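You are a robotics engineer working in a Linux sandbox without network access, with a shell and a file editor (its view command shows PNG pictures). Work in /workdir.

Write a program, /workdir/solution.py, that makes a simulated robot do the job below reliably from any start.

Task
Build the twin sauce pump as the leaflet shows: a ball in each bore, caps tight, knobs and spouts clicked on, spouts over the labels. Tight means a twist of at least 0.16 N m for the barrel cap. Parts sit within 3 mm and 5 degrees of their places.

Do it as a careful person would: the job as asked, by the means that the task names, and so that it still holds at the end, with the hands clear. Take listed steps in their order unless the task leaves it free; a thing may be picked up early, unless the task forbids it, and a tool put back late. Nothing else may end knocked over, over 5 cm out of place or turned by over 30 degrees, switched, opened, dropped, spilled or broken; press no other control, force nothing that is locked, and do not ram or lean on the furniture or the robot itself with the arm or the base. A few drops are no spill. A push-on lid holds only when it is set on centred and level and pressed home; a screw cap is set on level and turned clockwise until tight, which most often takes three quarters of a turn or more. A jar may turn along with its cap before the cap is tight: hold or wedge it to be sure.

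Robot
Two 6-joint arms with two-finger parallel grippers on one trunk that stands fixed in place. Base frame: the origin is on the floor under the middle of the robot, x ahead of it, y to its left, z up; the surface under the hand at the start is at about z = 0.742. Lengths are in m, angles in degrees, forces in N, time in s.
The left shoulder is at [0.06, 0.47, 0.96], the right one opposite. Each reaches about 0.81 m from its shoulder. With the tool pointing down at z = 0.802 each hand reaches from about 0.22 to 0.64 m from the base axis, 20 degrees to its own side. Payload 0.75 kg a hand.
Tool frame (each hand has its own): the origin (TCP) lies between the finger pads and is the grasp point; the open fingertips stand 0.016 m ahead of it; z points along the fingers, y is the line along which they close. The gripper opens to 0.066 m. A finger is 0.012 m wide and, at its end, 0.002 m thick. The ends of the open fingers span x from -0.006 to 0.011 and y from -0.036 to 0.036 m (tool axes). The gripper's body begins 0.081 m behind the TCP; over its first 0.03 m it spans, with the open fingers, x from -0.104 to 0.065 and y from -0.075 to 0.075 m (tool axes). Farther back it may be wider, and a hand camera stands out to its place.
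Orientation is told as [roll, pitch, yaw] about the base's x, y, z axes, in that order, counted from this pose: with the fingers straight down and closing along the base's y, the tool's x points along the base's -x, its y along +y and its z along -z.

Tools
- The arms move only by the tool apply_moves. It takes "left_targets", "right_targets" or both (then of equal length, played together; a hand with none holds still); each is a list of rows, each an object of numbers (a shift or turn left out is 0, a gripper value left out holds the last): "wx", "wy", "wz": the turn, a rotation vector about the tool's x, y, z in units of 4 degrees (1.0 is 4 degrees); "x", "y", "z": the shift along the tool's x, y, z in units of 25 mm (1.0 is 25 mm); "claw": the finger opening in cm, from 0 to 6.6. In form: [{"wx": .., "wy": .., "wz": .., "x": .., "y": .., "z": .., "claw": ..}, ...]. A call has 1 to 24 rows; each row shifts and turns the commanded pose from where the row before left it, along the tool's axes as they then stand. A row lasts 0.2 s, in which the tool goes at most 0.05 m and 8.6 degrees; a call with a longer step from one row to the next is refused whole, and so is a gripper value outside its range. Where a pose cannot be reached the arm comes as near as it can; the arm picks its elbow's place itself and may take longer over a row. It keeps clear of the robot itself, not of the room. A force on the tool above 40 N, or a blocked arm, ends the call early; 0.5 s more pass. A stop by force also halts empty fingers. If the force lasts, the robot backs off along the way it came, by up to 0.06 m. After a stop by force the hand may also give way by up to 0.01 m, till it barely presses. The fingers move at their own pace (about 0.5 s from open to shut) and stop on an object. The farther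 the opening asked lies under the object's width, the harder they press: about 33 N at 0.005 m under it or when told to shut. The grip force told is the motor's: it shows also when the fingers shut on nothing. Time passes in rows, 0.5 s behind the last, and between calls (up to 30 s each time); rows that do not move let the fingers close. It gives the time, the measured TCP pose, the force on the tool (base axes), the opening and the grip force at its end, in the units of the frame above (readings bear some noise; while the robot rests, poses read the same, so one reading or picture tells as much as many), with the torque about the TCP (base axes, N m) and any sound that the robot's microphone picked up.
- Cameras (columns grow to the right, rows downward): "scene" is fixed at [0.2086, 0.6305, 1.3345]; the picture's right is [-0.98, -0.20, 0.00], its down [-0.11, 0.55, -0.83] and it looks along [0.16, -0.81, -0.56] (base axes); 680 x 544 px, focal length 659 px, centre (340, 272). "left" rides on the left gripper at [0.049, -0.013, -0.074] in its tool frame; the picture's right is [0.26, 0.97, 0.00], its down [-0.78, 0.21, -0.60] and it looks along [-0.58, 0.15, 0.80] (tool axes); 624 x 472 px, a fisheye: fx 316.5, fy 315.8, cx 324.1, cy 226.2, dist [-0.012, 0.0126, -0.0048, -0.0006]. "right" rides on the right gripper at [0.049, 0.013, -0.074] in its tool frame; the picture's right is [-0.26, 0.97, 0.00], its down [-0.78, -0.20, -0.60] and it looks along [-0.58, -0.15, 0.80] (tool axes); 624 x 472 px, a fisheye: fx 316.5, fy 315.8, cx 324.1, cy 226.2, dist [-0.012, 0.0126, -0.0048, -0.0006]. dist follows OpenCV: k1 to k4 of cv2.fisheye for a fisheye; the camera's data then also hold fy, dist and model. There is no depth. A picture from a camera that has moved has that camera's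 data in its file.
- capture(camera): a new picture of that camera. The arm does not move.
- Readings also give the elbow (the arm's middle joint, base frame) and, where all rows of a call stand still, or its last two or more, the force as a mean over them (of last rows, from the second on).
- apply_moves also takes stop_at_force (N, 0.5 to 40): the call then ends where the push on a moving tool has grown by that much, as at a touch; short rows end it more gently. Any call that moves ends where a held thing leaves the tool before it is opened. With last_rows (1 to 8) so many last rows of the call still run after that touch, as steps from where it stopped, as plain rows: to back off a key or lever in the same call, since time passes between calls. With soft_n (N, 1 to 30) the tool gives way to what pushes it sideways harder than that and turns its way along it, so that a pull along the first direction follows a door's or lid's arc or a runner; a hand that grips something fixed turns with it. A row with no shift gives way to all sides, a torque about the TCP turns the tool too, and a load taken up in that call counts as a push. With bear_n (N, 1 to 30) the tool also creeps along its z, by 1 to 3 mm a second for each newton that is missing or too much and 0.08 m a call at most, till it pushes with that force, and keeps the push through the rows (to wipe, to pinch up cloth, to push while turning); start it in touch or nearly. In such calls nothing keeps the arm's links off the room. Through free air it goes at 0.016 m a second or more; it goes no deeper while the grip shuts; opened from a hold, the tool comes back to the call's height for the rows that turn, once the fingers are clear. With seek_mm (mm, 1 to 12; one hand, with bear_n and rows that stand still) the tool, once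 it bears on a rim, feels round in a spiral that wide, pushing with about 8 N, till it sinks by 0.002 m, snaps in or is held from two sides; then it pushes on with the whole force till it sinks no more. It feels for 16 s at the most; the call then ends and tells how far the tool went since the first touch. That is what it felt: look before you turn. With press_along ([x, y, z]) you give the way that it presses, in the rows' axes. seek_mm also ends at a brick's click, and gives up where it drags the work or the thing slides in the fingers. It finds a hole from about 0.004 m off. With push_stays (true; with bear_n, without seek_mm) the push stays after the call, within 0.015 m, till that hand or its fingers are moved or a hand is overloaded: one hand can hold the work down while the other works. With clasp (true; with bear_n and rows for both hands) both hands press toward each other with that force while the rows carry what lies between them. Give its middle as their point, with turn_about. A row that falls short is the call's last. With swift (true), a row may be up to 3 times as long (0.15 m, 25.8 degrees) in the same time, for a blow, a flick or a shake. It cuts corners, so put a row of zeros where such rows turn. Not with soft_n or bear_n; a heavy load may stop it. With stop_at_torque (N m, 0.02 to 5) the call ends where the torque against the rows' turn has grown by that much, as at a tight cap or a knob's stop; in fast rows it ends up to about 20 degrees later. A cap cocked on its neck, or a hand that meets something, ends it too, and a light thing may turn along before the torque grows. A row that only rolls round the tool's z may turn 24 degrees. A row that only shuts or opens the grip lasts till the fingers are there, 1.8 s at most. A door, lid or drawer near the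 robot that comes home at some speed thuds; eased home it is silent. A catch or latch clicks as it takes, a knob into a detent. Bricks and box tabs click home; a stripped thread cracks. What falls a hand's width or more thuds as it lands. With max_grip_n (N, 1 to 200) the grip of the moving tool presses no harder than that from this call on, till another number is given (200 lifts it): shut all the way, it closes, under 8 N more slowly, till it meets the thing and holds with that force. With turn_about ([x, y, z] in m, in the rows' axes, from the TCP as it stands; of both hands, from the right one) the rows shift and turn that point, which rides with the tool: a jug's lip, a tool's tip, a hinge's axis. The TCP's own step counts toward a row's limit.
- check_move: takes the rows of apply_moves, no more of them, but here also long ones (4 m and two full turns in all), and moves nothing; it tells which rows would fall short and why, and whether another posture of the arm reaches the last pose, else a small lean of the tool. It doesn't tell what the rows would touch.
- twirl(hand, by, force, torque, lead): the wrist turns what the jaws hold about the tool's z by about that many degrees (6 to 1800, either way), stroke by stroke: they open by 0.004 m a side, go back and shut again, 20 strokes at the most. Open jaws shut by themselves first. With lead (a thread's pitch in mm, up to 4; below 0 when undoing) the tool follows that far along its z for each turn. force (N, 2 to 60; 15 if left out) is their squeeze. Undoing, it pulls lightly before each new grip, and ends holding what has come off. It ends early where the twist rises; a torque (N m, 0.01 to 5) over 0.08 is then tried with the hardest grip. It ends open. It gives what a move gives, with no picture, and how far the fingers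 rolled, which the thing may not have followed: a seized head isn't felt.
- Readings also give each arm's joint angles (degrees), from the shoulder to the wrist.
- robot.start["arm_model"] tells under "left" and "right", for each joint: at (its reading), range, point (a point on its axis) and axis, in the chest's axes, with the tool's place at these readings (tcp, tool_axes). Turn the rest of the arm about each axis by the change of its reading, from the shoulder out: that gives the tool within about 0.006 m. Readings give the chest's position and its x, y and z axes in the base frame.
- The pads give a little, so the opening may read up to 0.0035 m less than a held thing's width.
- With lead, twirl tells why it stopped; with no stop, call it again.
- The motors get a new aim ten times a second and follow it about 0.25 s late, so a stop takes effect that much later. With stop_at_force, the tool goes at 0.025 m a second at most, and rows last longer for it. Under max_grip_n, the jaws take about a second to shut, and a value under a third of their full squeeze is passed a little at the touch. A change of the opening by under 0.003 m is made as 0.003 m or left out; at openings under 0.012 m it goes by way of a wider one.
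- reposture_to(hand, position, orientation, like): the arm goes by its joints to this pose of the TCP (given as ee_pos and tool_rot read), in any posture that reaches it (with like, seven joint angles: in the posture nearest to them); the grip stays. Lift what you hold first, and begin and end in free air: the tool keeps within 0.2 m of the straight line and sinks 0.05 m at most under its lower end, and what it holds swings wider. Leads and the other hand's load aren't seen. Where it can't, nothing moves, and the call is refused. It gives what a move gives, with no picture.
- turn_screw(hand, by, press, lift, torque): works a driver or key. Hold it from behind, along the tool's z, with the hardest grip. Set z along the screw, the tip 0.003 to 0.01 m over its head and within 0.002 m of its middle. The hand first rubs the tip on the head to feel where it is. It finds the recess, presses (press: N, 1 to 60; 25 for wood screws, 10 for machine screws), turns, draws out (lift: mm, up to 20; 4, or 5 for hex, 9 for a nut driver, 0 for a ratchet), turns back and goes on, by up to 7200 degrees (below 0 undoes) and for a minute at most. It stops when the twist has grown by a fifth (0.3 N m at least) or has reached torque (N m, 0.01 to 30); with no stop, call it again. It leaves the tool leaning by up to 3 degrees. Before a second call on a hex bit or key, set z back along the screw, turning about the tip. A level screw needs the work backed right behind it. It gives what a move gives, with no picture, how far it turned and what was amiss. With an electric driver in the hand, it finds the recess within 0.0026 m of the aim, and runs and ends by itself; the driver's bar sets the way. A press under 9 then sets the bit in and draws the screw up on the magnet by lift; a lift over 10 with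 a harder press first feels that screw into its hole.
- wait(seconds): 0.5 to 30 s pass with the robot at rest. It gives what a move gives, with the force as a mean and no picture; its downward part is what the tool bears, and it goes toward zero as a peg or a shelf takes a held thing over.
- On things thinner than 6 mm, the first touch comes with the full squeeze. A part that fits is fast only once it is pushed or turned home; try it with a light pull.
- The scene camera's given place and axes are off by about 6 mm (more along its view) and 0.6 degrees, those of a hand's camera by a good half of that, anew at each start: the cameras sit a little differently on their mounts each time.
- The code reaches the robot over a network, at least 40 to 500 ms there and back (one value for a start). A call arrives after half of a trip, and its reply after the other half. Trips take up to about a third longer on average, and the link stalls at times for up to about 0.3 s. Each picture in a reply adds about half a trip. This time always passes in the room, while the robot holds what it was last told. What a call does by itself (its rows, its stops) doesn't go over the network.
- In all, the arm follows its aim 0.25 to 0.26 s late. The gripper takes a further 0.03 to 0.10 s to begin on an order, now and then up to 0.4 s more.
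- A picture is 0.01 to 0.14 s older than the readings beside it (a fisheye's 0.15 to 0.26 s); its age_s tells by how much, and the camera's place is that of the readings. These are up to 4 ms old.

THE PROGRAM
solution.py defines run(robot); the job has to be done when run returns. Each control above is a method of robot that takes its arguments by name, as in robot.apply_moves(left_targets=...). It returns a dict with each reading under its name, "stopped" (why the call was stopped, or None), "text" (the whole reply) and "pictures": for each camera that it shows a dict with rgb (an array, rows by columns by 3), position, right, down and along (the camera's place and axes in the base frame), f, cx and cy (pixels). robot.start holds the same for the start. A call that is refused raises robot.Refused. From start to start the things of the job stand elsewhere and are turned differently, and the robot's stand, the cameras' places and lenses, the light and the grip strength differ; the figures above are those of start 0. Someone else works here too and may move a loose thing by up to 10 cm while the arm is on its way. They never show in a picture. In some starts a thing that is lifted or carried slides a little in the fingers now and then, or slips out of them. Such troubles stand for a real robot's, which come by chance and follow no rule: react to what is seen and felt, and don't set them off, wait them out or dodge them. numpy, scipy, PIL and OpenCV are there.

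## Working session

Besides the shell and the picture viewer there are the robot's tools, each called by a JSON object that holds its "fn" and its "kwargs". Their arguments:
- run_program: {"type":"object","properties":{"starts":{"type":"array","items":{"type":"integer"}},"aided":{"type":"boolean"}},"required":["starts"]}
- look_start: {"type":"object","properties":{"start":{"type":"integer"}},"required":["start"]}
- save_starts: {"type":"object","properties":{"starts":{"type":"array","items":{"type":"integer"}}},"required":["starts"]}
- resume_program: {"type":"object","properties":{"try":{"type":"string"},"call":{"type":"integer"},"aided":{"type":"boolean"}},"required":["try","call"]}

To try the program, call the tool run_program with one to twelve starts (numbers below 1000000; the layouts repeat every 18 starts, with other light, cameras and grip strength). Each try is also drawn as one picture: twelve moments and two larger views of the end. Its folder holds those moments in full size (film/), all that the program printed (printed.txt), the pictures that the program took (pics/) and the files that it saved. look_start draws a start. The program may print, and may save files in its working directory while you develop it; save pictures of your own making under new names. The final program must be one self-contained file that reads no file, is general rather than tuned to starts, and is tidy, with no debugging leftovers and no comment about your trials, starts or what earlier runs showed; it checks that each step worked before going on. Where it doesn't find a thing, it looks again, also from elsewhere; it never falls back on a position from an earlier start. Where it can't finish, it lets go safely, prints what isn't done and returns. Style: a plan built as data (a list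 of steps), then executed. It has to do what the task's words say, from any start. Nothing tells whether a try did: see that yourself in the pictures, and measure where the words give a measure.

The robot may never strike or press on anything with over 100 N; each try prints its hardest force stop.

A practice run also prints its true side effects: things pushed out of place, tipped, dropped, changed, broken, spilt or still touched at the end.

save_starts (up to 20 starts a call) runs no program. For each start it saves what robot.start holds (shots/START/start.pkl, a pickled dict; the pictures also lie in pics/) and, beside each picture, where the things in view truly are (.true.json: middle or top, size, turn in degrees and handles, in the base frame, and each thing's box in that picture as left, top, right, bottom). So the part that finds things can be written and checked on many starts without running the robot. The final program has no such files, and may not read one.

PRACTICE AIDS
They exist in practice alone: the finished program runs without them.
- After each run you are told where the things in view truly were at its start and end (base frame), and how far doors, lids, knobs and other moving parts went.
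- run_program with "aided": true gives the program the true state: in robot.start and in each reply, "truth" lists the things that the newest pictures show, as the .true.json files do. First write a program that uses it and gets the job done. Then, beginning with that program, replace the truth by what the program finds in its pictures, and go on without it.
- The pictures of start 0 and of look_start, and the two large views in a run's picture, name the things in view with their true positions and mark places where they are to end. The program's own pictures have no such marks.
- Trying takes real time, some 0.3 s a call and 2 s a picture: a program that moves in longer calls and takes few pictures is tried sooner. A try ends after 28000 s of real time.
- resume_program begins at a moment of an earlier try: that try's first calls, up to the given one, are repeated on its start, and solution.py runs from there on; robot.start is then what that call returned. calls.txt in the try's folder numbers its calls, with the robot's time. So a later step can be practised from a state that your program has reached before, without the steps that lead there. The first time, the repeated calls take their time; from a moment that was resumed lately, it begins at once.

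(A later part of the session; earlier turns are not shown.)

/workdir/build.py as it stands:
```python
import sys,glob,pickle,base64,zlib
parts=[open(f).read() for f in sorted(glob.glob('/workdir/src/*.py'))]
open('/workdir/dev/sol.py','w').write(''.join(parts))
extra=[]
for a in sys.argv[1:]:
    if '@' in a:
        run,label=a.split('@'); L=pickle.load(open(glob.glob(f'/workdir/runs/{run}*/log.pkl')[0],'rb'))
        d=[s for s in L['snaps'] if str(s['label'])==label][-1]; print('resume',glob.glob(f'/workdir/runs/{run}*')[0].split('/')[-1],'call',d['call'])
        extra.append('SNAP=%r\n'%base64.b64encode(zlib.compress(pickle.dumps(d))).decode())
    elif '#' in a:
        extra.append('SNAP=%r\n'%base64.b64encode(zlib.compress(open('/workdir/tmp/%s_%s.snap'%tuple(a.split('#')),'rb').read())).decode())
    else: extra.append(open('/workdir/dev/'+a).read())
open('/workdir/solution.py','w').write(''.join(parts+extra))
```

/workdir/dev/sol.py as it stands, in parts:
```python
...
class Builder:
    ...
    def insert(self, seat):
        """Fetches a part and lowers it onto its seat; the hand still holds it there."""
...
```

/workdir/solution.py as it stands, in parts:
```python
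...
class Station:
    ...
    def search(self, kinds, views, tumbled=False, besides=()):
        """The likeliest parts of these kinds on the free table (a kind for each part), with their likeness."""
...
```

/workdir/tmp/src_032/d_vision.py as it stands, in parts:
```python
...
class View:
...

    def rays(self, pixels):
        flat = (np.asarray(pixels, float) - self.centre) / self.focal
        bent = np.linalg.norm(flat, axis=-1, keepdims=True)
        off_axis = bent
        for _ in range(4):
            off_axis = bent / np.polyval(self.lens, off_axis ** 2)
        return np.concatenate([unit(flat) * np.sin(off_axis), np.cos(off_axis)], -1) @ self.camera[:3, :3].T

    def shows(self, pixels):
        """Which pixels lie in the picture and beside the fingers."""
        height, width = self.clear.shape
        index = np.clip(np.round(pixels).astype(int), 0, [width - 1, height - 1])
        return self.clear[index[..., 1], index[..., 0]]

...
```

```bash
cd /workdir; python3 build.py; cat > dev/lint.py <<'EOF'
import ast,re,collections
src=open('/workdir/solution.py').read(); tree=ast.parse(src)
words=collections.Counter(re.findall(r'[A-Za-z_][A-Za-z_0-9]*',src))
defs=set()
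for n in ast.walk(tree):
    if isinstance(n,(ast.FunctionDef,ast.ClassDef)): defs.add(n.name)
    if isinstance(n,ast.Attribute) and isinstance(n.ctx,ast.Store): defs.add(n.attr)
    if isinstance(n,ast.alias): defs.add(n.asname or n.name)
for n in tree.body:
    if isinstance(n,ast.Assign):
        for t in ast.walk(n):
            if isinstance(t,ast.Name) and isinstance(t.ctx,ast.Store): defs.add(t.id)
print('once:',[d for d in defs if words[d]<2])
for f in ast.walk(tree):
    if isinstance(f,ast.FunctionDef):
        st={x.id for x in ast.walk(f) if isinstance(x,ast.Name) and isinstance(x.ctx,ast.Store)}|{a.arg for a in f.args.args}
        ld={x.id for x in ast.walk(f) if isinstance(x,ast.Name) and isinstance(x.ctx,ast.Load)}
        u=st-ld-{'_','self','cls'}
        if u: print(f.name,'unused',u)
print('longest line',max(map(len,src.splitlines())),'lines',len(src.splitlines()))
print([l for l in src.splitlines() if re.search(r'truth|trial|start \d|debug|TODO|open\(|pickle|run \d',l)])
EOF
python3 dev/lint.py; grep -n '#' solution.py | grep -v -- '-----' | cut -c1-200
```

```text
once: ['rays']
longest line 136 lines 2107
[]
26:# Poses (4 x 4 matrices)
104:# Shapes
242:    look: str           # what tells it from the table: red, yellow, light, dark or shiny
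244:    width: float        # between the jaws
246:    grip: float         # where the pads hold it, above its foot
247:    squeeze: float      # N
248:    ups: tuple          # the directions in its frame that may point up where it lies
281:# Of a ball, only the side that mirrors the room stands out; the rest mirrors the mat.
291:# The finger on the tool's +y side with the jaws shut: edges that its camera sees sharply, and the
292:# corners of its tip, shank and root.
309:# Pictures and the fitting of shapes to them
427:    firmness: np.ndarray    # the inverse covariance of a step from the pose
428:    match: float            # the share of the visible outline that lies on an edge
429:    count: int              # how many points of the outline are visible
541:# Searching the table
590:    if kind is KNOB:        # its flat top may mirror the lamp
643:# The arms
646:# Joints: waist, shoulder, elbow, forearm roll, wrist pitch, wrist roll.
647:DEAD_BAND = np.array([0.12, 0.72, 0.3, 0.06, 0.08, 0.08]) * DEG     # how far a moving joint trails
648:STIFFNESS = np.array([43, 265, 227, 10.4, 37, 10.4])                 # N m per radian
651:LONGEST_REACH = 0.59                                                 # from the shoulder to the wrist
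652:# How far the joint zeros, the arm's stand, the camera's mount and the fingers are likely off.
671:        self.aim = self.read            # the pose that the motors were last told
672:        self.wish = self.joints         # the joint angles that were meant by it
673:        self.bias, self.lead = np.zeros((2, 6))         # added to them against sag and friction
674:        self.force, self.bearing = 0, HOLD              # how hard a point of the hand presses down
675:        self.load = None                # the pose of the held part in the tool frame
681:    # Kinematics
756:    # Talking to the robot
763:        self.torque = reply[self.name + "_wrist_torque"][2]     # against a clockwise turn
795:    # Moving
916:# Keeping clear of things
932:# The fingers' rail, the camera, the motor, the housing opposite the camera, and the wrist.
947:        self.posts = np.array(posts).reshape(-1, 4)         # x, y, radius, top
948:        self.blocks = np.array(blocks).reshape(-1, 5)       # x, y, half length, half width, top
949:        self.leaflet = leaflet                              # the least and the greatest y that it covers
1000:# Choosing how to hold a part and where to put it down on the way
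1006:OVER = 36 * MM              # the pads look at a part from this far above its top
1007:RELAY_COST = 4              # what it counts to put a part down and take it anew
1008:TIPPING_TILT = 54 * DEG     # from here a loosely held part can be rolled onto its foot
1015:    tumbled: bool = False       # it may lie in any way
1016:    sure: bool = False          # two searches have found it at this place
1045:    taking: np.ndarray = None       # the tool's poses
1223:# The station as the robot knows it
1229:# The two stands, and the next station's cups and leaflet.
1234:TRUNK_FRONT, TRUNK_TOP = 0.123, -0.128      # the edge of the robot's own platform, from a shoulder
1235:# Poses of the left hand (the right one mirrors them). Lookouts: x, y in the base frame, heading,
1236:# lean. Pump views: heading from the line of the arm, lean, roll, distance. Survey: x, y on the mat.
1252:        self.working = None         # the arm that is over the table
1273:    # Moving about
1324:    # Calibrating
1382:    # Keeping track of things
1516:# Building
1519:HOVER = 26 * MM             # a part waits this far above the place where it first touches
1520:CARRY = 55 * MM             # a part is lifted this high before it is carried off
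1522:# How a part may have slid or hinged in the fingers, along and about the tool's axes.
1529:# Twists on a cap as the wrist reads them (N m), with up to 0.15 of its own friction in them.
1539:    entries: tuple      # where it has to find a hole or a rod
1540:    rest: float         # where it comes to rest when it is set on
1541:    home: float         # where it is in the end
1542:    base: "Seat" = None     # the seat of a loose part that it comes to lie on
1554:        self.held = self.bound_for = None       # the part in the jaws, and the seat that it is fetched for
1555:        self.seated = {}            # the part on each seat
1557:        self.doubted = set()        # seats that need another look
1559:    # Handling a part
1709:    # Getting a part to the pump
1812:    # Fastening
1899:        axis = HOLD if lean else HOLD * Z       # an upright hand turns by its last joint alone
1924:    # Checking
1976:                return          # it is nowhere else, so it is in the bore
1985:    # The steps
2048:# The plan, in the leaflet's order
2051:SIDES = {"red": SIDE_Y, "yellow": -SIDE_Y}      # ketchup and mustard
```

```bash
cd /workdir; cp -r src tmp/src_039; python3 - <<'EOF'
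import re
p='/workdir/src/d_vision.py'; s=open(p).read()
a=s.index('    def rays(self'); b=s.index('    def shows(self')
open('/workdir/dev/rays.txt','w').write(s[a:b])
open(p,'w').write(s[:a]+s[b:])
EOF
python3 build.py; python3 dev/lint.py; python3 -c "
import importlib.util,sys
sp=importlib.util.spec_from_file_location('s','/workdir/solution.py'); m=importlib.util.module_from_spec(sp); sys.modules['s']=m; sp.loader.exec_module(m); print(len(m.PLAN))"; md5sum solution.py; cp solution.py tmp/solution_040.py
```

```text
once: []
longest line 136 lines 2099
[]
19
16022677dc64cc5bef76bc104db0b6e4  solution.py
```

{"fn": "run_program", "kwargs": {"starts": [100,101,102,103,104,105,106,107,108,109,113], "aided": false}}

```text
start 100: the program ran to its end; ended at 1948 s after 1076 calls; force stops 0; side effects: none; picture: runs/040_start100/film.png
truly, at the start (base frame, m): valve ball middle [0.612, 0.232, 0.749], turned -147.0 degrees; valve ball middle [0.406, 0.309, 0.749], turned 126.0 degrees; plunger middle [0.57, 0.255, 0.815], turned 90.0 degrees; return spring middle [0.266, -0.081, 0.76], turned -81.0 degrees; portion collar middle [0.425, 0.169, 0.748], turned 47.0 degrees; valve ball middle [0.348, -0.019, 0.749], turned -125.0 degrees; valve ball middle [0.514, -0.277, 0.749], turned 3.0 degrees; plunger middle [0.57, -0.235, 0.815], turned 90.0 degrees; return spring middle [0.279, -0.216, 0.76], turned 117.0 degrees; portion collar middle [0.35, -0.063, 0.748], turned -162.0 degrees; barrel cap middle [0.325, 0.19, 0.75], turned -32.0 degrees; plunger knob middle [0.301, 0.274, 0.754], turned -77.0 degrees; spout middle [0.57, 0.071, 0.754], turned -111.0 degrees; barrel cap middle [0.469, -0.165, 0.75], turned -95.0 degrees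; plunger knob middle [0.57, 0.001, 0.754], turned 129.0 degrees; spout middle [0.384, -0.162, 0.754], turned -87.0 degrees
truly, at the end (base frame, m): plunger middle [0.474, 0.059, 0.833], turned 56.0 degrees; return spring middle [0.473, 0.058, 0.851], turned -7.0 degrees; portion collar middle [0.473, 0.059, 0.875], turned 30.0 degrees; plunger middle [0.472, -0.041, 0.833], turned 104.0 degrees; return spring middle [0.471, -0.041, 0.851], turned -89.0 degrees; portion collar middle [0.472, -0.041, 0.875], turned -176.0 degrees; barrel cap middle [0.474, 0.059, 0.825], turned -32.0 degrees; plunger knob middle [0.474, 0.059, 0.897], turned 132.0 degrees; spout middle [0.413, 0.06, 0.802], turned -91.0 degrees; barrel cap middle [0.472, -0.041, 0.825], turned -96.0 degrees; plunger knob middle [0.472, -0.041, 0.897], turned -126.0 degrees; spout middle [0.411, -0.04, 0.802], turned -91.0 degrees; juice beaker middle [0.335, -0.438, 0.778], turned 90.0 degrees; juice beaker middle [0.335, -0.358, 0.778], turned 90.0 degrees; juice beaker middle [0.415, -0.438, 0.778], turned 90.0 degrees; juice beaker middle [0.415, -0.358, 0.778], turned 90.0 degrees
The pump is built.

start 101: the program ran to its end; ended at 1559 s after 1007 calls; force stops 0; side effects: none; picture: runs/040_start101/film.png
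truly, at the start (base frame, m): valve ball middle [0.606, -0.185, 0.749], turned -18.0 degrees; valve ball middle [0.576, -0.062, 0.749], turned -126.0 degrees; plunger middle [0.57, 0.255, 0.815], turned 90.0 degrees; return spring middle [0.299, 0.02, 0.76], turned 171.0 degrees; portion collar middle [0.541, 0.077, 0.748], turned 175.0 degrees; valve ball middle [0.366, -0.267, 0.749], turned -89.0 degrees; valve ball middle [0.627, -0.242, 0.749], turned 130.0 degrees; plunger middle [0.57, -0.235, 0.815], turned 90.0 degrees; return spring middle [0.433, -0.138, 0.76], turned -75.0 degrees; portion collar middle [0.352, -0.101, 0.748], turned -152.0 degrees; barrel cap middle [0.385, 0.221, 0.75], turned 136.0 degrees; plunger knob middle [0.521, 0.181, 0.754], turned -147.0 degrees; spout middle [0.287, 0.14, 0.754], turned -11.0 degrees; barrel cap middle [0.494, -0.278, 0.75], turned -48.0 degrees; plunger knob middle [0.474, -0.197, 0.754], turned -15.0 degrees; spout middle [0.381, -0.207, 0.754], turned 84.0 degrees
truly, at the end (base frame, m): plunger middle [0.473, 0.057, 0.833], turned 58.0 degrees; return spring middle [0.472, 0.058, 0.851], turned -174.0 degrees; portion collar middle [0.473, 0.057, 0.875], turned -141.0 degrees; plunger middle [0.47, -0.042, 0.833], turned 104.0 degrees; return spring middle [0.47, -0.042, 0.851], turned -77.0 degrees; portion collar middle [0.47, -0.042, 0.875], turned 179.0 degrees; barrel cap middle [0.473, 0.057, 0.825], turned 121.0 degrees; plunger knob middle [0.473, 0.057, 0.897], turned -179.0 degrees; spout middle [0.412, 0.059, 0.802], turned -91.0 degrees; barrel cap middle [0.47, -0.043, 0.825], turned 55.0 degrees; plunger knob middle [0.47, -0.042, 0.897], turned -2.0 degrees; spout middle [0.409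, -0.041, 0.802], turned -92.0 degrees; juice beaker middle [0.335, -0.438, 0.778], turned 90.0 degrees; juice beaker middle [0.335, -0.358, 0.778], turned 90.0 degrees; juice beaker middle [0.415, -0.438, 0.778], turned 90.0 degrees; juice beaker middle [0.415, -0.358, 0.778], turned 90.0 degrees
The pump is built.

start 102: the program ran to its end; ended at 1600 s after 983 calls; force stops 0; side effects: none; picture: runs/040_start102/film.png
truly, at the start (base frame, m): valve ball middle [0.525, -0.014, 0.749], turned -156.0 degrees; valve ball middle [0.321, 0.15, 0.749], turned -17.0 degrees; plunger middle [0.57, 0.355, 0.815], turned 90.0 degrees; return spring middle [0.439, -0.018, 0.76], turned -93.0 degrees; portion collar middle [0.44, 0.29, 0.748], turned -160.0 degrees; valve ball middle [0.291, -0.017, 0.749], turned 19.0 degrees; valve ball middle [0.252, -0.001, 0.747], turned 138.0 degrees; plunger middle [0.57, -0.135, 0.815], turned 90.0 degrees; return spring middle [0.482, -0.141, 0.76], turned -27.0 degrees; portion collar middle [0.534, -0.191, 0.748], turned -62.0 degrees; barrel cap middle [0.305, 0.065, 0.75], turned 111.0 degrees; plunger knob middle [0.368, 0.343, 0.754], turned 176.0 degrees; spout middle [0.343, 0.278, 0.754], turned 118.0 degrees; barrel cap middle [0.338, -0.136, 0.75], turned 77.0 degrees; plunger knob middle [0.472, -0.194, 0.754], turned -154.0 degrees; spout middle [0.367, -0.045, 0.754], turned -64.0 degrees
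truly, at the end (base frame, m): plunger middle [0.472, 0.162, 0.833], turned 76.0 degrees; return spring middle [0.471, 0.161, 0.851], turned -106.0 degrees; portion collar middle [0.472, 0.162, 0.875], turned -158.0 degrees; plunger middle [0.474, 0.063, 0.833], turned 109.0 degrees; return spring middle [0.474, 0.062, 0.851], turned -167.0 degrees; portion collar middle [0.474, 0.063, 0.875], turned -153.0 degrees; barrel cap middle [0.472, 0.163, 0.825], turned 141.0 degrees; plunger knob middle [0.472, 0.162, 0.897], turned 163.0 degrees; spout middle [0.411, 0.162, 0.802], turned -89.0 degrees; barrel cap middle [0.474, 0.063, 0.825], turned 78.0 degrees; plunger knob middle [0.474, 0.063, 0.897], turned -30.0 degrees; spout middle [0.413, 0.062, 0.802], turned -89.0 degrees; juice beaker middle [0.335, -0.338, 0.778], turned 90.0 degrees; juice beaker middle [0.415, -0.338, 0.778], turned 90.0 degrees; juice beaker middle [0.335, -0.258, 0.778], turned 90.0 degrees; juice beaker middle [0.415, -0.258, 0.778], turned 90.0 degrees
The pump is built.

start 103: the program ran to its end; ended at 1761 s after 1106 calls; force stops 0; side effects: none; picture: runs/040_start103/film.png
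truly, at the start (base frame, m): valve ball middle [0.483, 0.308, 0.749], turned -10.0 degrees; valve ball middle [0.228, 0.317, 0.749], turned 59.0 degrees; plunger middle [0.52, 0.305, 0.815], turned 90.0 degrees; return spring middle [0.576, 0.321, 0.76], turned 111.0 degrees; portion collar middle [0.54, 0.133, 0.748], turned 151.0 degrees; valve ball middle [0.413, -0.059, 0.749], turned 84.0 degrees; valve ball middle [0.319, -0.004, 0.749], turned -103.0 degrees; plunger middle [0.52, -0.185, 0.815], turned 90.0 degrees; return spring middle [0.586, -0.221, 0.76], turned -3.0 degrees; portion collar middle [0.436, -0.246, 0.747], turned -68.0 degrees; barrel cap middle [0.512, 0.068, 0.75], turned -74.0 degrees; plunger knob middle [0.43, 0.204, 0.754], turned -87.0 degrees; spout middle [0.519, -0.028, 0.754], turned -110.0 degrees; barrel cap middle [0.421, -0.128, 0.75], turned -101.0 degrees; plunger knob middle [0.32, -0.125, 0.754], turned -115.0 degrees; spout middle [0.261, 0.071, 0.754], turned 64.0 degrees
truly, at the end (base frame, m): plunger middle [0.42, 0.106, 0.833], turned 60.0 degrees; return spring middle [0.421, 0.105, 0.851], turned 64.0 degrees; portion collar middle [0.42, 0.106, 0.875], turned 136.0 degrees; plunger middle [0.421, 0.006, 0.833], turned 119.0 degrees; return spring middle [0.421, 0.007, 0.851], turned 57.0 degrees; portion collar middle [0.42, 0.006, 0.875], turned 96.0 degrees; barrel cap middle [0.42, 0.106, 0.825], turned -58.0 degrees; plunger knob middle [0.42, 0.106, 0.897], turned -88.0 degrees; spout middle [0.36, 0.006, 0.802], turned -90.0 degrees; barrel cap middle [0.421, 0.006, 0.825], turned -102.0 degrees; plunger knob middle [0.421, 0.006, 0.897], turned -161.0 degrees; spout middle [0.36, 0.106, 0.802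], turned -90.0 degrees; juice beaker middle [0.285, -0.388, 0.778], turned 90.0 degrees; juice beaker middle [0.365, -0.388, 0.778], turned 90.0 degrees; juice beaker middle [0.285, -0.308, 0.778], turned 90.0 degrees; juice beaker middle [0.365, -0.308, 0.778], turned 90.0 degrees
Trouble with 'click on the spout at x = -21, y = -50 mm': the spout does not go on
The pump is built.

start 104: the program ran to its end; ended at 1593 s after 979 calls; force stops 0; side effects: none; picture: runs/040_start104/film.png
truly, at the start (base frame, m): valve ball middle [0.542, -0.028, 0.749], turned 39.0 degrees; valve ball middle [0.322, 0.048, 0.749], turned 139.0 degrees; plunger middle [0.52, 0.305, 0.815], turned 90.0 degrees; return spring middle [0.326, 0.258, 0.76], turned -55.0 degrees; portion collar middle [0.394, 0.323, 0.748], turned -140.0 degrees; valve ball middle [0.281, -0.069, 0.749], turned -49.0 degrees; valve ball middle [0.321, -0.057, 0.749], turned 15.0 degrees; plunger middle [0.52, -0.185, 0.815], turned 90.0 degrees; return spring middle [0.428, -0.065, 0.76], turned 5.0 degrees; portion collar middle [0.294, -0.113, 0.748], turned 175.0 degrees; barrel cap middle [0.419, 0.222, 0.75], turned -154.0 degrees; plunger knob middle [0.245, 0.177, 0.754], turned 69.0 degrees; spout middle [0.666, 0.288, 0.754], turned 59.0 degrees; barrel cap middle [0.513, 0.044, 0.75], turned -98.0 degrees; plunger knob middle [0.259, 0.0, 0.754], turned -45.0 degrees; spout middle [0.33, -0.197, 0.754], turned 96.0 degrees
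truly, at the end (base frame, m): plunger middle [0.419, 0.115, 0.833], turned 62.0 degrees; return spring middle [0.42, 0.114, 0.851], turned -45.0 degrees; portion collar middle [0.419, 0.115, 0.875], turned -152.0 degrees; plunger middle [0.423, 0.014, 0.833], turned 123.0 degrees; return spring middle [0.424, 0.015, 0.851], turned 9.0 degrees; portion collar middle [0.423, 0.015, 0.875], turned 118.0 degrees; barrel cap middle [0.419, 0.115, 0.825], turned -166.0 degrees; plunger knob middle [0.419, 0.115, 0.897], turned -175.0 degrees; spout middle [0.358, 0.112, 0.802], turned -88.0 degrees; barrel cap middle [0.423, 0.015, 0.825], turned -81.0 degrees; plunger knob middle [0.423, 0.014, 0.897], turned 33.0 degrees; spout middle [0.363, 0.012, 0.802], turned -87.0 degrees; juice beaker middle [0.285, -0.388, 0.778], turned 90.0 degrees; juice beaker middle [0.365, -0.388, 0.778], turned 90.0 degrees; juice beaker middle [0.285, -0.308, 0.778], turned 90.0 degrees; juice beaker middle [0.365, -0.308, 0.778], turned 90.0 degrees
The pump is built.

start 105: the program ran to its end; ended at 1449 s after 970 calls; force stops 0; side effects: none; picture: runs/040_start105/film.png
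truly, at the start (base frame, m): valve ball middle [0.34, 0.101, 0.749], turned 35.0 degrees; valve ball middle [0.364, 0.293, 0.749], turned 50.0 degrees; plunger middle [0.57, 0.355, 0.815], turned 90.0 degrees; return spring middle [0.381, 0.226, 0.76], turned -168.0 degrees; portion collar middle [0.445, 0.298, 0.748], turned -29.0 degrees; valve ball middle [0.308, 0.009, 0.749], turned 166.0 degrees; valve ball middle [0.316, -0.037, 0.749], turned -6.0 degrees; plunger middle [0.57, -0.135, 0.815], turned 90.0 degrees; return spring middle [0.27, 0.032, 0.76], turned -33.0 degrees; portion collar middle [0.403, -0.201, 0.748], turned 50.0 degrees; barrel cap middle [0.481, -0.044, 0.75], turned -27.0 degrees; plunger knob middle [0.431, 0.391, 0.754], turned 170.0 degrees; spout middle [0.573, 0.196, 0.754], turned 64.0 degrees; barrel cap middle [0.28, 0.104, 0.75], turned 169.0 degrees; plunger knob middle [0.354, 0.154, 0.754], turned 11.0 degrees; spout middle [0.286, 0.214, 0.754], turned -103.0 degrees
truly, at the end (base frame, m): return spring middle [0.47, 0.164, 0.851], turned -136.0 degrees; portion collar middle [0.47, 0.164, 0.875], turned -28.0 degrees; plunger middle [0.473, 0.064, 0.833], turned 107.0 degrees; return spring middle [0.473, 0.065, 0.851], turned 30.0 degrees; portion collar middle [0.473, 0.064, 0.875], turned -146.0 degrees; barrel cap middle [0.47, 0.164, 0.825], turned -4.0 degrees; plunger knob middle [0.47, 0.164, 0.897], turned 158.0 degrees; spout middle [0.412, 0.062, 0.802], turned -88.0 degrees; barrel cap middle [0.473, 0.064, 0.825], turned 171.0 degrees; plunger knob middle [0.473, 0.064, 0.897], turned -77.0 degrees; spout middle [0.409, 0.162, 0.802], turned -88.0 degrees; juice beaker middle [0.335, -0.338, 0.778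], turned 90.0 degrees; juice beaker middle [0.415, -0.338, 0.778], turned 90.0 degrees; juice beaker middle [0.335, -0.258, 0.778], turned 90.0 degrees; juice beaker middle [0.415, -0.258, 0.778], turned 90.0 degrees; beaker basket middle [0.445, -0.51, 0.772], turned -90.0 degrees
The pump is built.

start 106: the program ran to its end; ended at 1539 s after 996 calls; force stops 0; side effects: none; picture: runs/040_start106/film.png
truly, at the start (base frame, m): valve ball middle [0.312, 0.206, 0.749], turned 10.0 degrees; valve ball middle [0.516, -0.086, 0.749], turned -26.0 degrees; plunger middle [0.52, 0.255, 0.815], turned 90.0 degrees; return spring middle [0.311, 0.271, 0.76], turned 23.0 degrees; portion collar middle [0.261, 0.284, 0.748], turned 18.0 degrees; valve ball middle [0.452, -0.157, 0.749], turned 11.0 degrees; valve ball middle [0.499, 0.098, 0.749], turned -71.0 degrees; plunger middle [0.52, -0.235, 0.815], turned 90.0 degrees; return spring middle [0.255, -0.274, 0.76], turned -83.0 degrees; portion collar middle [0.378, -0.126, 0.748], turned -119.0 degrees; barrel cap middle [0.292, -0.026, 0.75], turned -109.0 degrees; plunger knob middle [0.307, 0.093, 0.754], turned 99.0 degrees; spout middle [0.231, 0.047, 0.753], turned 154.0 degrees; barrel cap middle [0.321, -0.191, 0.75], turned -16.0 degrees; plunger knob middle [0.412, -0.246, 0.754], turned 39.0 degrees; spout middle [0.247, -0.133, 0.754], turned -45.0 degrees
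truly, at the end (base frame, m): plunger middle [0.424, 0.055, 0.833], turned 58.0 degrees; return spring middle [0.424, 0.055, 0.851], turned 6.0 degrees; portion collar middle [0.423, 0.056, 0.875], turned -114.0 degrees; plunger middle [0.42, -0.044, 0.833], turned 106.0 degrees; return spring middle [0.421, -0.045, 0.851], turned 158.0 degrees; portion collar middle [0.42, -0.044, 0.875], turned -163.0 degrees; barrel cap middle [0.423, 0.056, 0.825], turned -110.0 degrees; plunger knob middle [0.424, 0.055, 0.897], turned 96.0 degrees; spout middle [0.362, 0.057, 0.802], turned -92.0 degrees; barrel cap middle [0.42, -0.044, 0.825], turned -18.0 degrees; plunger knob middle [0.42, -0.044, 0.897], turned 113.0 degrees; spout middle [0.359, -0.043, 0.802], turned -92.0 degrees; juice beaker middle [0.285, -0.438, 0.778], turned 90.0 degrees; juice beaker middle [0.285, -0.358, 0.778], turned 90.0 degrees; juice beaker middle [0.365, -0.438, 0.778], turned 90.0 degrees; juice beaker middle [0.365, -0.358, 0.778], turned 90.0 degrees
The pump is built.

start 107: the program ran to its end; ended at 1662 s after 1039 calls; force stops 0; side effects: none; picture: runs/040_start107/film.png
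truly, at the start (base frame, m): valve ball middle [0.499, 0.278, 0.749], turned -179.0 degrees; valve ball middle [0.492, 0.184, 0.749], turned 140.0 degrees; plunger middle [0.57, 0.255, 0.815], turned 90.0 degrees; return spring middle [0.577, -0.013, 0.76], turned -45.0 degrees; portion collar middle [0.461, 0.228, 0.748], turned -111.0 degrees; valve ball middle [0.427, -0.114, 0.749], turned -102.0 degrees; plunger middle [0.57, -0.235, 0.815], turned 90.0 degrees; return spring middle [0.449, -0.146, 0.76], turned 137.0 degrees; portion collar middle [0.344, -0.269, 0.748], turned -99.0 degrees; barrel cap middle [0.565, 0.061, 0.75], turned -160.0 degrees; plunger knob middle [0.392, 0.177, 0.754], turned -108.0 degrees; spout middle [0.302, 0.081, 0.754], turned -153.0 degrees; barrel cap middle [0.357, -0.13, 0.75], turned -4.0 degrees; plunger knob middle [0.502, -0.207, 0.754], turned 30.0 degrees; spout middle [0.307, -0.024, 0.754], turned -139.0 degrees; juice beaker middle [0.415, -0.358, 0.778], turned 90.0 degrees
truly, at the end (base frame, m): plunger middle [0.471, 0.059, 0.833], turned 76.0 degrees; return spring middle [0.472, 0.06, 0.851], turned -45.0 degrees; portion collar middle [0.471, 0.059, 0.875], turned -120.0 degrees; plunger middle [0.472, -0.04, 0.833], turned 105.0 degrees; return spring middle [0.471, -0.041, 0.851], turned 138.0 degrees; portion collar middle [0.471, -0.041, 0.875], turned 51.0 degrees; barrel cap middle [0.471, 0.059, 0.825], turned -177.0 degrees; plunger knob middle [0.471, 0.059, 0.897], turned -108.0 degrees; spout middle [0.41, 0.059, 0.802], turned -90.0 degrees; barrel cap middle [0.471, -0.041, 0.825], turned 11.0 degrees; plunger knob middle [0.472, -0.04, 0.897], turned 45.0 degrees; spout middle [0.411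, -0.041, 0.802], turned -90.0 degrees; juice beaker middle [0.335, -0.438, 0.778], turned 90.0 degrees; juice beaker middle [0.335, -0.358, 0.778], turned 90.0 degrees; juice beaker middle [0.415, -0.438, 0.778], turned 90.0 degrees; juice beaker middle [0.415, -0.358, 0.778], turned 90.0 degrees
The pump is built.

start 108: the program ran to its end; ended at 1460 s after 952 calls; force stops 0; side effects: none; picture: runs/040_start108/film.png
truly, at the start (base frame, m): valve ball middle [0.321, 0.178, 0.749], turned -19.0 degrees; valve ball middle [0.617, -0.178, 0.749], turned 89.0 degrees; plunger middle [0.57, 0.155, 0.815], turned 90.0 degrees; return spring middle [0.398, 0.113, 0.76], turned 58.0 degrees; portion collar middle [0.298, -0.031, 0.748], turned 19.0 degrees; valve ball middle [0.508, 0.088, 0.749], turned 154.0 degrees; valve ball middle [0.343, -0.026, 0.749], turned 22.0 degrees; plunger middle [0.57, -0.335, 0.815], turned 90.0 degrees; return spring middle [0.609, -0.267, 0.76], turned 130.0 degrees; portion collar middle [0.47, -0.239, 0.748], turned 120.0 degrees; barrel cap middle [0.561, -0.053, 0.75], turned 80.0 degrees; plunger knob middle [0.338, -0.14, 0.754], turned -64.0 degrees; spout middle [0.339, 0.094, 0.754], turned -85.0 degrees; barrel cap middle [0.415, -0.348, 0.75], turned -5.0 degrees; plunger knob middle [0.348, -0.232, 0.754], turned 13.0 degrees; spout middle [0.293, -0.215, 0.754], turned 5.0 degrees
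truly, at the end (base frame, m): plunger middle [0.47, -0.041, 0.833], turned 78.0 degrees; return spring middle [0.47, -0.041, 0.851], turned -58.0 degrees; portion collar middle [0.47, -0.042, 0.875], turned 7.0 degrees; plunger middle [0.474, -0.141, 0.833], turned 108.0 degrees; return spring middle [0.475, -0.14, 0.851], turned 165.0 degrees; portion collar middle [0.474, -0.141, 0.875], turned 105.0 degrees; barrel cap middle [0.47, -0.041, 0.825], turned 64.0 degrees; plunger knob middle [0.47, -0.041, 0.897], turned -31.0 degrees; spout middle [0.409, -0.044, 0.802], turned -88.0 degrees; barrel cap middle [0.474, -0.141, 0.825], turned -18.0 degrees; plunger knob middle [0.474, -0.141, 0.897], turned 15.0 degrees; spout middle [0.413, -0.143, 0.802], turned -88.0 degrees; juice beaker middle [0.335, -0.458, 0.778], turned 90.0 degrees; juice beaker middle [0.335, -0.538, 0.778], turned 90.0 degrees; juice beaker middle [0.415, -0.458, 0.778], turned 90.0 degrees; juice beaker middle [0.415, -0.538, 0.778], turned 90.0 degrees
The pump is built.

start 109: the program ran to its end; ended at 1525 s after 974 calls; force stops 0; side effects: none; picture: runs/040_start109/film.png
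truly, at the start (base frame, m): valve ball middle [0.433, 0.308, 0.749], turned 163.0 degrees; valve ball middle [0.495, 0.086, 0.749], turned -60.0 degrees; plunger middle [0.52, 0.255, 0.815], turned 90.0 degrees; return spring middle [0.381, 0.155, 0.76], turned -91.0 degrees; portion collar middle [0.62, 0.273, 0.748], turned -95.0 degrees; valve ball middle [0.495, -0.036, 0.749], turned 85.0 degrees; valve ball middle [0.404, -0.232, 0.749], turned -165.0 degrees; plunger middle [0.52, -0.235, 0.815], turned 90.0 degrees; return spring middle [0.558, -0.059, 0.76], turned 27.0 degrees; portion collar middle [0.426, -0.176, 0.748], turned 151.0 degrees; barrel cap middle [0.337, 0.221, 0.75], turned 5.0 degrees; plunger knob middle [0.258, 0.115, 0.754], turned 116.0 degrees; spout middle [0.289, -0.048, 0.754], turned 28.0 degrees; barrel cap middle [0.611, -0.283, 0.75], turned 138.0 degrees; plunger knob middle [0.314, -0.144, 0.754], turned 180.0 degrees; spout middle [0.257, -0.217, 0.754], turned 180.0 degrees
truly, at the end (base frame, m): plunger middle [0.423, 0.061, 0.833], turned 61.0 degrees; return spring middle [0.421, 0.061, 0.851], turned -109.0 degrees; portion collar middle [0.422, 0.062, 0.875], turned -5.0 degrees; plunger middle [0.423, -0.039, 0.833], turned 120.0 degrees; return spring middle [0.424, -0.038, 0.851], turned 27.0 degrees; portion collar middle [0.423, -0.038, 0.875], turned 170.0 degrees; barrel cap middle [0.422, 0.062, 0.825], turned 6.0 degrees; plunger knob middle [0.423, 0.061, 0.897], turned -139.0 degrees; spout middle [0.361, 0.061, 0.802], turned -89.0 degrees; barrel cap middle [0.423, -0.038, 0.825], turned -162.0 degrees; plunger knob middle [0.423, -0.039, 0.897], turned 180.0 degrees; spout middle [0.363,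 -0.039, 0.802], turned -89.0 degrees; juice beaker middle [0.285, -0.438, 0.778], turned 90.0 degrees; juice beaker middle [0.285, -0.358, 0.778], turned 90.0 degrees; juice beaker middle [0.365, -0.438, 0.778], turned 90.0 degrees; juice beaker middle [0.365, -0.358, 0.778], turned 90.0 degrees
The pump is built.

start 113: the program ran to its end; ended at 1980 s after 1267 calls; force stops 0; side effects: none; picture: runs/040_start113/film.png
truly, at the start (base frame, m): valve ball middle [0.668, 0.284, 0.749], turned 135.0 degrees; valve ball middle [0.342, 0.221, 0.749], turned 5.0 degrees; plunger middle [0.62, 0.305, 0.815], turned 90.0 degrees; return spring middle [0.413, 0.178, 0.76], turned -53.0 degrees; portion collar middle [0.61, 0.063, 0.748], turned 45.0 degrees; valve ball middle [0.533, 0.223, 0.749], turned 157.0 degrees; valve ball middle [0.328, -0.046, 0.749], turned -49.0 degrees; plunger middle [0.62, -0.185, 0.815], turned 90.0 degrees; return spring middle [0.368, -0.251, 0.759], turned 170.0 degrees; portion collar middle [0.469, -0.164, 0.748], turned -108.0 degrees; barrel cap middle [0.647, 0.142, 0.75], turned -178.0 degrees; plunger knob middle [0.4, -0.047, 0.754], turned -22.0 degrees; spout middle [0.317, 0.088, 0.753], turned 175.0 degrees; barrel cap middle [0.338, -0.101, 0.75], turned -2.0 degrees; plunger knob middle [0.385, 0.081, 0.754], turned 174.0 degrees; spout middle [0.486, 0.287, 0.754], turned -1.0 degrees
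truly, at the end (base frame, m): plunger middle [0.523, 0.112, 0.833], turned 63.0 degrees; return spring middle [0.521, 0.113, 0.851], turned -38.0 degrees; portion collar middle [0.438, 0.316, 0.748], turned -43.0 degrees; plunger middle [0.527, 0.013, 0.833], turned 109.0 degrees; return spring middle [0.397, 0.036, 0.751], turned -24.0 degrees; portion collar middle [0.469, -0.164, 0.748], turned -108.0 degrees; barrel cap middle [0.522, 0.113, 0.825], turned 169.0 degrees; plunger knob middle [0.4, -0.047, 0.754], turned -22.0 degrees; spout middle [0.466, 0.01, 0.802], turned -87.0 degrees; barrel cap middle [0.527, 0.013, 0.825], turned 17.0 degrees; plunger knob middle [0.385, 0.081, 0.754], turned 174.0 degrees; spout middle [0.461, 0.11, 0.802], turned -87.0 degrees; juice beaker middle [0.385, -0.388, 0.778], turned 90.0 degrees; juice beaker middle [0.385, -0.308, 0.778], turned 90.0 degrees; juice beaker middle [0.465, -0.388, 0.778], turned 90.0 degrees; juice beaker middle [0.465, -0.308, 0.778], turned 90.0 degrees
Trouble with 'put on the spring at x = 25, y = 50 mm': the left arm was stopped: stopped in row 5 (left hand): the held thing left the tool; the commanded pose is now the measured one
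Trouble with 'put on the spring at x = 25, y = -50 mm': the right arm was stopped: stopped in row 6 (right hand): the held thing left the tool; the commanded pose is now the measured one
Trouble with 'put on the spring at x = 25, y = -50 mm': a spring is not to be found
Trouble with 'put on the spring at x = 25, y = -50 mm': a spring is not to be found
Trouble with 'put on the spring at x = 25, y = -50 mm': a spring is not to be found
Trouble with 'put on the spring at x = 25, y = -50 mm': no hand gets at the spring
Trouble with 'put on the spring at x = 25, y = -50 mm': no hand gets at the spring
Not done: put on the spring at x = 25, y = -50 mm; put on the red collar at x = 25, y = 50 mm; put on the yellow collar at x = 25, y = -50 mm; click on the knob at x = 25, y = 50 mm; click on the knob at x = 25, y = -50 mm
```

View /workdir/runs/040_start113/film.png

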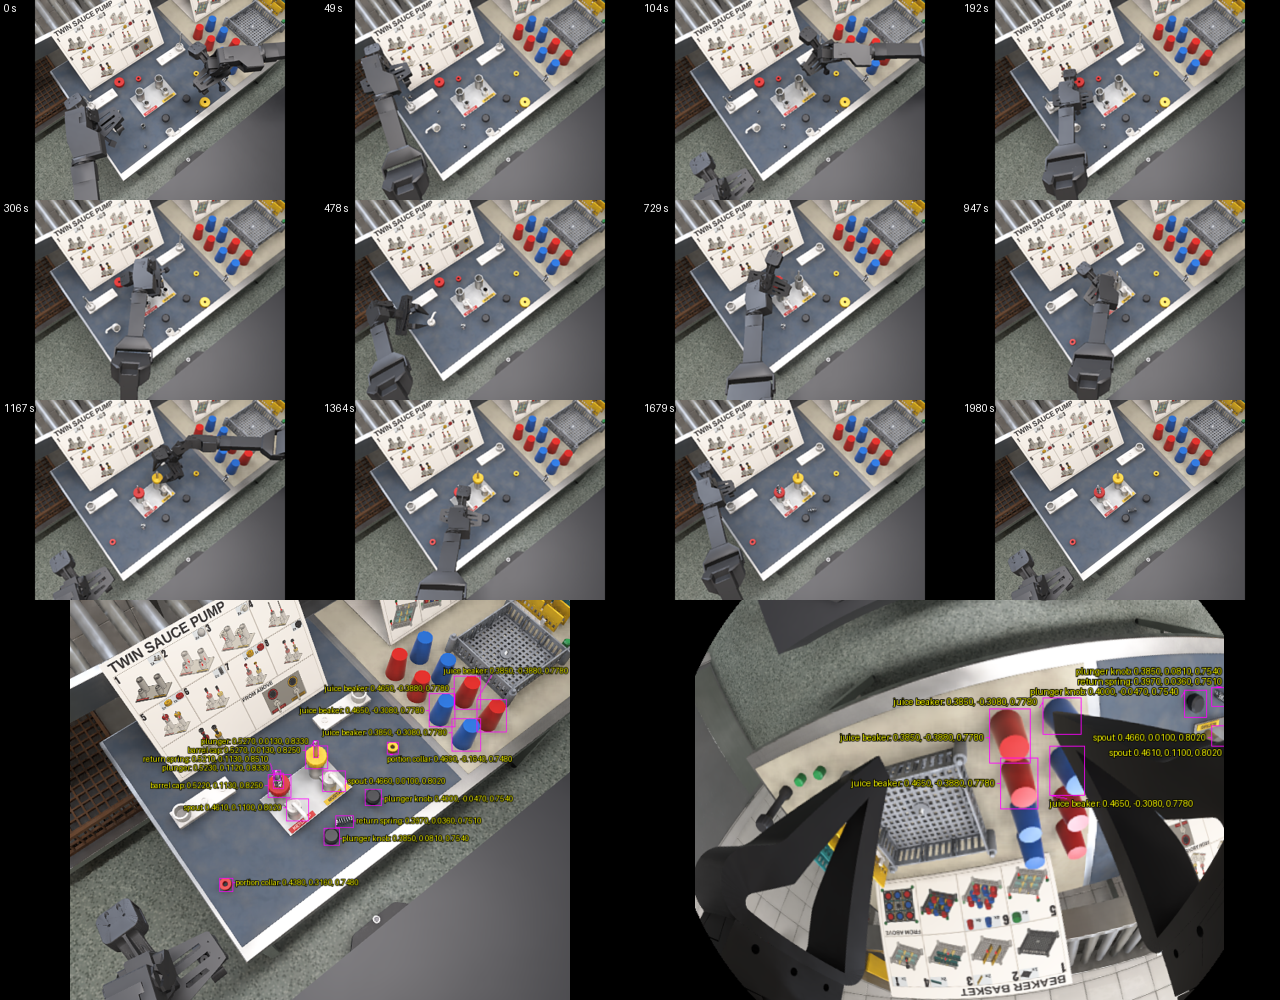

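```bash
cd /workdir; ls runs/040_start113 | head; ls runs/040_start113/pics | wc -l; grep -n -i "left the tool\|thud\|heard" runs/040_start113/calls.txt | head -20; sed -n 1,5p runs/040_start113/calls.txt | cut -c1-300
```

```text
calls.txt
film
film.png
pics
printed.txt
solution.py
454
1 3.4 s apply_moves
2 6.0 s apply_moves
3 6.0 s capture
4 8.4 s apply_moves
5 8.5 s capture
```

```bash
cd /workdir; ls runs/040_start113/pics | tail -150 | grep png | tr '\n' ' '; echo; grep capture runs/040_start113/calls.txt | awk '{printf "%d:%s@%s ", NR,$1,$2}' | tr ' ' '\n' | tail -110 | tr '\n' ' '; cat dev/v3.py | head -30; cat runs/040_start113/pics/200_left.json 2>/dev/null | head -c 900
```

```text
147_left.png 151_left.png 165_left.png 178_left.png 183_left.png 197_left.png 210_left.png 216_left.png 232_left.png 247_left.png 250_left.png 266_left.png 276_left.png 283_left.png 286_left.png 290_left.png 293_left.png 309_left.png 324_left.png 328_left.png 345_left.png 356_left.png 364_left.png 367_left.png 385_left.png 399_left.png 417_left.png 437_left.png 441_left.png 445_right.png 463_right.png 477_right.png 481_right.png 485_left.png 499_left.png 521_left.png 524_left.png 527_left.png 555_left.png 575_left.png 594_left.png 614_left.png 634_left.png 653_left.png 678_left.png 681_left.png 695_left.png 712_left.png 715_left.png 719_right.png 743_right.png 758_right.png 774_right.png 791_right.png 807_right.png 824_right.png 839_right.png 854_right.png 871_right.png 886_right.png 902_right.png 921_right.png 925_left.png 940_left.png 944_left.png 946_left.png 948_left.png 950_left.png 952_left.png 955_left.png 970_left.png 984_left.png 987_left.png 992_right.png 995_right.png 
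115:962@1438.7 116:964@1441.2 117:967@1451.2 118:971@1465.6 119:984@1486.7 120:995@1505.6 121:998@1516.5 122:1001@1526.6 123:1004@1537.7 124:1007@1547.7 125:1019@1565.3 126:1033@1590.1 127:1037@1596.3 128:1039@1598.6 129:1041@1600.7 130:1043@1603.2 131:1045@1606.0 132:1047@1609.0 133:1050@1616.3 134:1052@1618.8 135:1054@1620.7 136:1056@1622.7 137:1059@1630.5 138:1061@1633.0 139:1063@1635.5 140:1065@1638.4 141:1067@1640.7 142:1069@1644.3 143:1072@1650.5 144:1077@1659.6 145:1080@1666.5 146:1082@1668.6 147:1084@1670.7 148:1086@1673.2 149:1088@1679.3 150:1091@1687.9 151:1094@1695.3 152:1096@1697.8 153:1098@1700.3 154:1100@1703.2 155:1102@1705.5 156:1104@1709.3 157:1107@1716.6 158:1109@1719.1 159:1111@1721.0 160:1113@1723.1 161:1116@1732.0 162:1118@1734.8 163:1121@1738.7 164:1125@1743.9 165:1127@1745.8 166:1129@1747.7 167:1131@1749.5 168:1133@1754.0 169:1135@1756.4 170:1137@1758.9 171:1139@1761.8 172:1141@1764.1 173:1143@1768.7 174:1146@1777.7 175:1148@1781.8 176:1150@1784.5 177:1152@1787.0 178:1154@1788.9 179:1156@1791.0 180:1159@1795.4 181:1163@1800.3 182:1166@1808.4 183:1168@1810.5 184:1170@1812.5 185:1172@1815.2 186:1175@1823.0 187:1178@1831.5 188:1181@1838.7 189:1183@1841.2 190:1185@1843.7 191:1187@1846.6 192:1189@1848.8 193:1191@1852.7 194:1194@1860.0 195:1196@1862.5 196:1198@1864.3 197:1200@1866.4 198:1203@1875.5 199:1206@1883.6 200:1210@1891.4 201:1212@1893.5 202:1214@1895.4 203:1216@1897.5 204:1218@1901.7 205:1220@1904.2 206:1222@1906.7 207:1224@1909.6 208:1226@1911.9 209:1228@1916.5 210:1230@1919.5 211:1233@1926.8 212:1235@1929.3 213:1237@1931.2 214:1239@1933.3 215:1242@1937.8 216:1246@1942.6 217:1249@1950.7 218:1251@1952.8 219:1253@1954.9 220:1255@1957.4 221:1258@1964.6 222:1260@1967.3 223:1263@1973.2 224:1266@1976.5 # crops of looks with the best fit: python3 v3.py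 out-size half run:shot[:name] ...
from lg import *
import sys
ims=[];lab=[];size=int(sys.argv[1]); half=float(sys.argv[2])*MM; RR={}
for a in sys.argv[3:]:
    n,s,*o=a.split(':'); R=RR.setdefault(n,None) or Run(n+'/'); RR[n]=R; l=[l for l in R.looks if l['shot']==int(s)][0]; v=R.view(l)
    F=[f for f in R.L['fits'] if f['shot']==l['shot'] and f['name']!='pump']
    if F:
        f=max(F,key=lambda f:f['match']); sh=[q for k,q in KINDS_.items() if k.split()[-1]==f['name']][0].shape
        c=placed(f['pose'],sh.middle if len(o)<2 else float(o[1])*MM*Z); ims.append(crop(v,c,half,size,[(sh,f['pose'])] if not o or o[0]!='0' else []))
    else: ims.append(crop(v,np.array([float(x) for x in o])*MM if o else placed(l['tool'],HOLD),half,size))
    lab.append(a[4:])
ut.sheet(ims,max(1,min(len(ims),1800//size)),'/workdir/tmp/a.png',labels=lab)
```

```bash
cd /workdir; sed -n 918,1040p runs/040_start113/calls.txt | awk '{printf "%s:%s:%s ", $1,$2,substr($4,1,3)}'; echo; python3 - <<'EOF'
import sys; sys.path.insert(0,'dev')
import cv2,glob,numpy as np
fs=sorted(glob.glob('runs/040_start113/pics/*.png'),key=lambda f:int(f.split('/')[-1].split('_')[0]))
sel=[f for f in fs if 921<=int(f.split('/')[-1].split('_')[0])<=1040]
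print([f.split('/')[-1] for f in sel])
ims=[]
for f in sel[:24]:
    im=cv2.resize(cv2.imread(f),(416,315)); cv2.putText(im,f.split('/')[-1],(5,20),0,0.6,(0,255,0),2); ims.append(im)
while len(ims)%4: ims.append(ims[0]*0)
cv2.imwrite('tmp/a.png',np.vstack([np.hstack(ims[i:i+4]) for i in range(0,len(ims),4)]))
EOF
```

```text
918:1373.9:app 919:1374.9:app 920:1376.1:app 921:1377.2:app 922:1378.4:app 923:1379.6:app 924:1380.8:app 925:1381.7:app 926:1381.8:cap 927:1383.7:app 928:1386.2:app 929:1386.3:cap 930:1388.5:app 931:1392.5:app 932:1398.0:app 933:1399.1:app 934:1399.2:cap 935:1401.2:app 936:1402.6:app 937:1402.6:cap 938:1404.3:app 939:1405.3:app 940:1406.4:app 941:1407.6:app 942:1408.6:app 943:1409.5:app 944:1410.7:app 945:1411.9:app 946:1412.8:app 947:1415.0:app 948:1417.3:app 949:1418.9:app 950:1424.3:app 951:1425.7:app 952:1425.8:cap 953:1427.4:app 954:1429.0:app 955:1432.3:app 956:1432.4:cap 957:1434.4:app 958:1434.5:cap 959:1436.5:app 960:1436.6:cap 961:1438.6:app 962:1438.7:cap 963:1441.1:app 964:1441.2:cap 965:1447.1:app 966:1451.1:app 967:1451.2:cap 968:1456.6:app 969:1462.2:app 970:1465.5:app 971:1465.6:cap 972:1467.3:app 973:1468.3:app 974:1469.5:app 975:1470.6:app 976:1471.6:app 977:1472.6:app 978:1473.8:app 979:1474.7:app 980:1476.7:app 981:1478.8:app 982:1484.3:app 983:1486.6:app 984:1486.7:cap 985:1488.0:app 986:1489.1:app 987:1490.1:app 988:1491.1:app 989:1492.0:app 990:1493.0:app 991:1494.6:app 992:1496.3:app 993:1502.3:app 994:1505.5:app 995:1505.6:cap 996:1512.8:app 997:1516.4:app 998:1516.5:cap 999:1522.9:app 1000:1526.5:app 1001:1526.6:cap 1002:1534.0:app 1003:1537.7:app 1004:1537.7:cap 1005:1544.0:app 1006:1547.6:app 1007:1547.7:cap 1008:1549.5:app 1009:1550.5:app 1010:1551.6:app 1011:1552.8:app 1012:1553.8:app 1013:1554.9:app 1014:1555.9:app 1015:1556.9:app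 1016:1558.8:app 1017:1561.0:app 1018:1565.3:app 1019:1565.3:cap 1020:1566.7:app 1021:1567.8:app 1022:1568.8:app 1023:1569.8:app 1024:1570.7:app 1025:1571.7:app 1026:1573.1:app 1027:1575.7:app 1028:1577.2:app 1029:1579.2:app 1030:1581.7:app 1031:1585.7:app 1032:1590.0:app 1033:1590.1:cap 1034:1591.9:app 1035:1593.4:app 1036:1596.2:app 1037:1596.3:cap 1038:1598.5:app 1039:1598.6:cap 1040:1600.6:app 
['921_right.png', '925_left.png', '940_left.png', '944_left.png', '946_left.png', '948_left.png', '950_left.png', '952_left.png', '955_left.png', '970_left.png', '984_left.png', '987_left.png', '992_right.png', '995_right.png', '1010_right.png', '1014_right.png', '1016_right.png', '1019_right.png', '1021_right.png', '1023_right.png', '1026_right.png', '1030_right.png']
```

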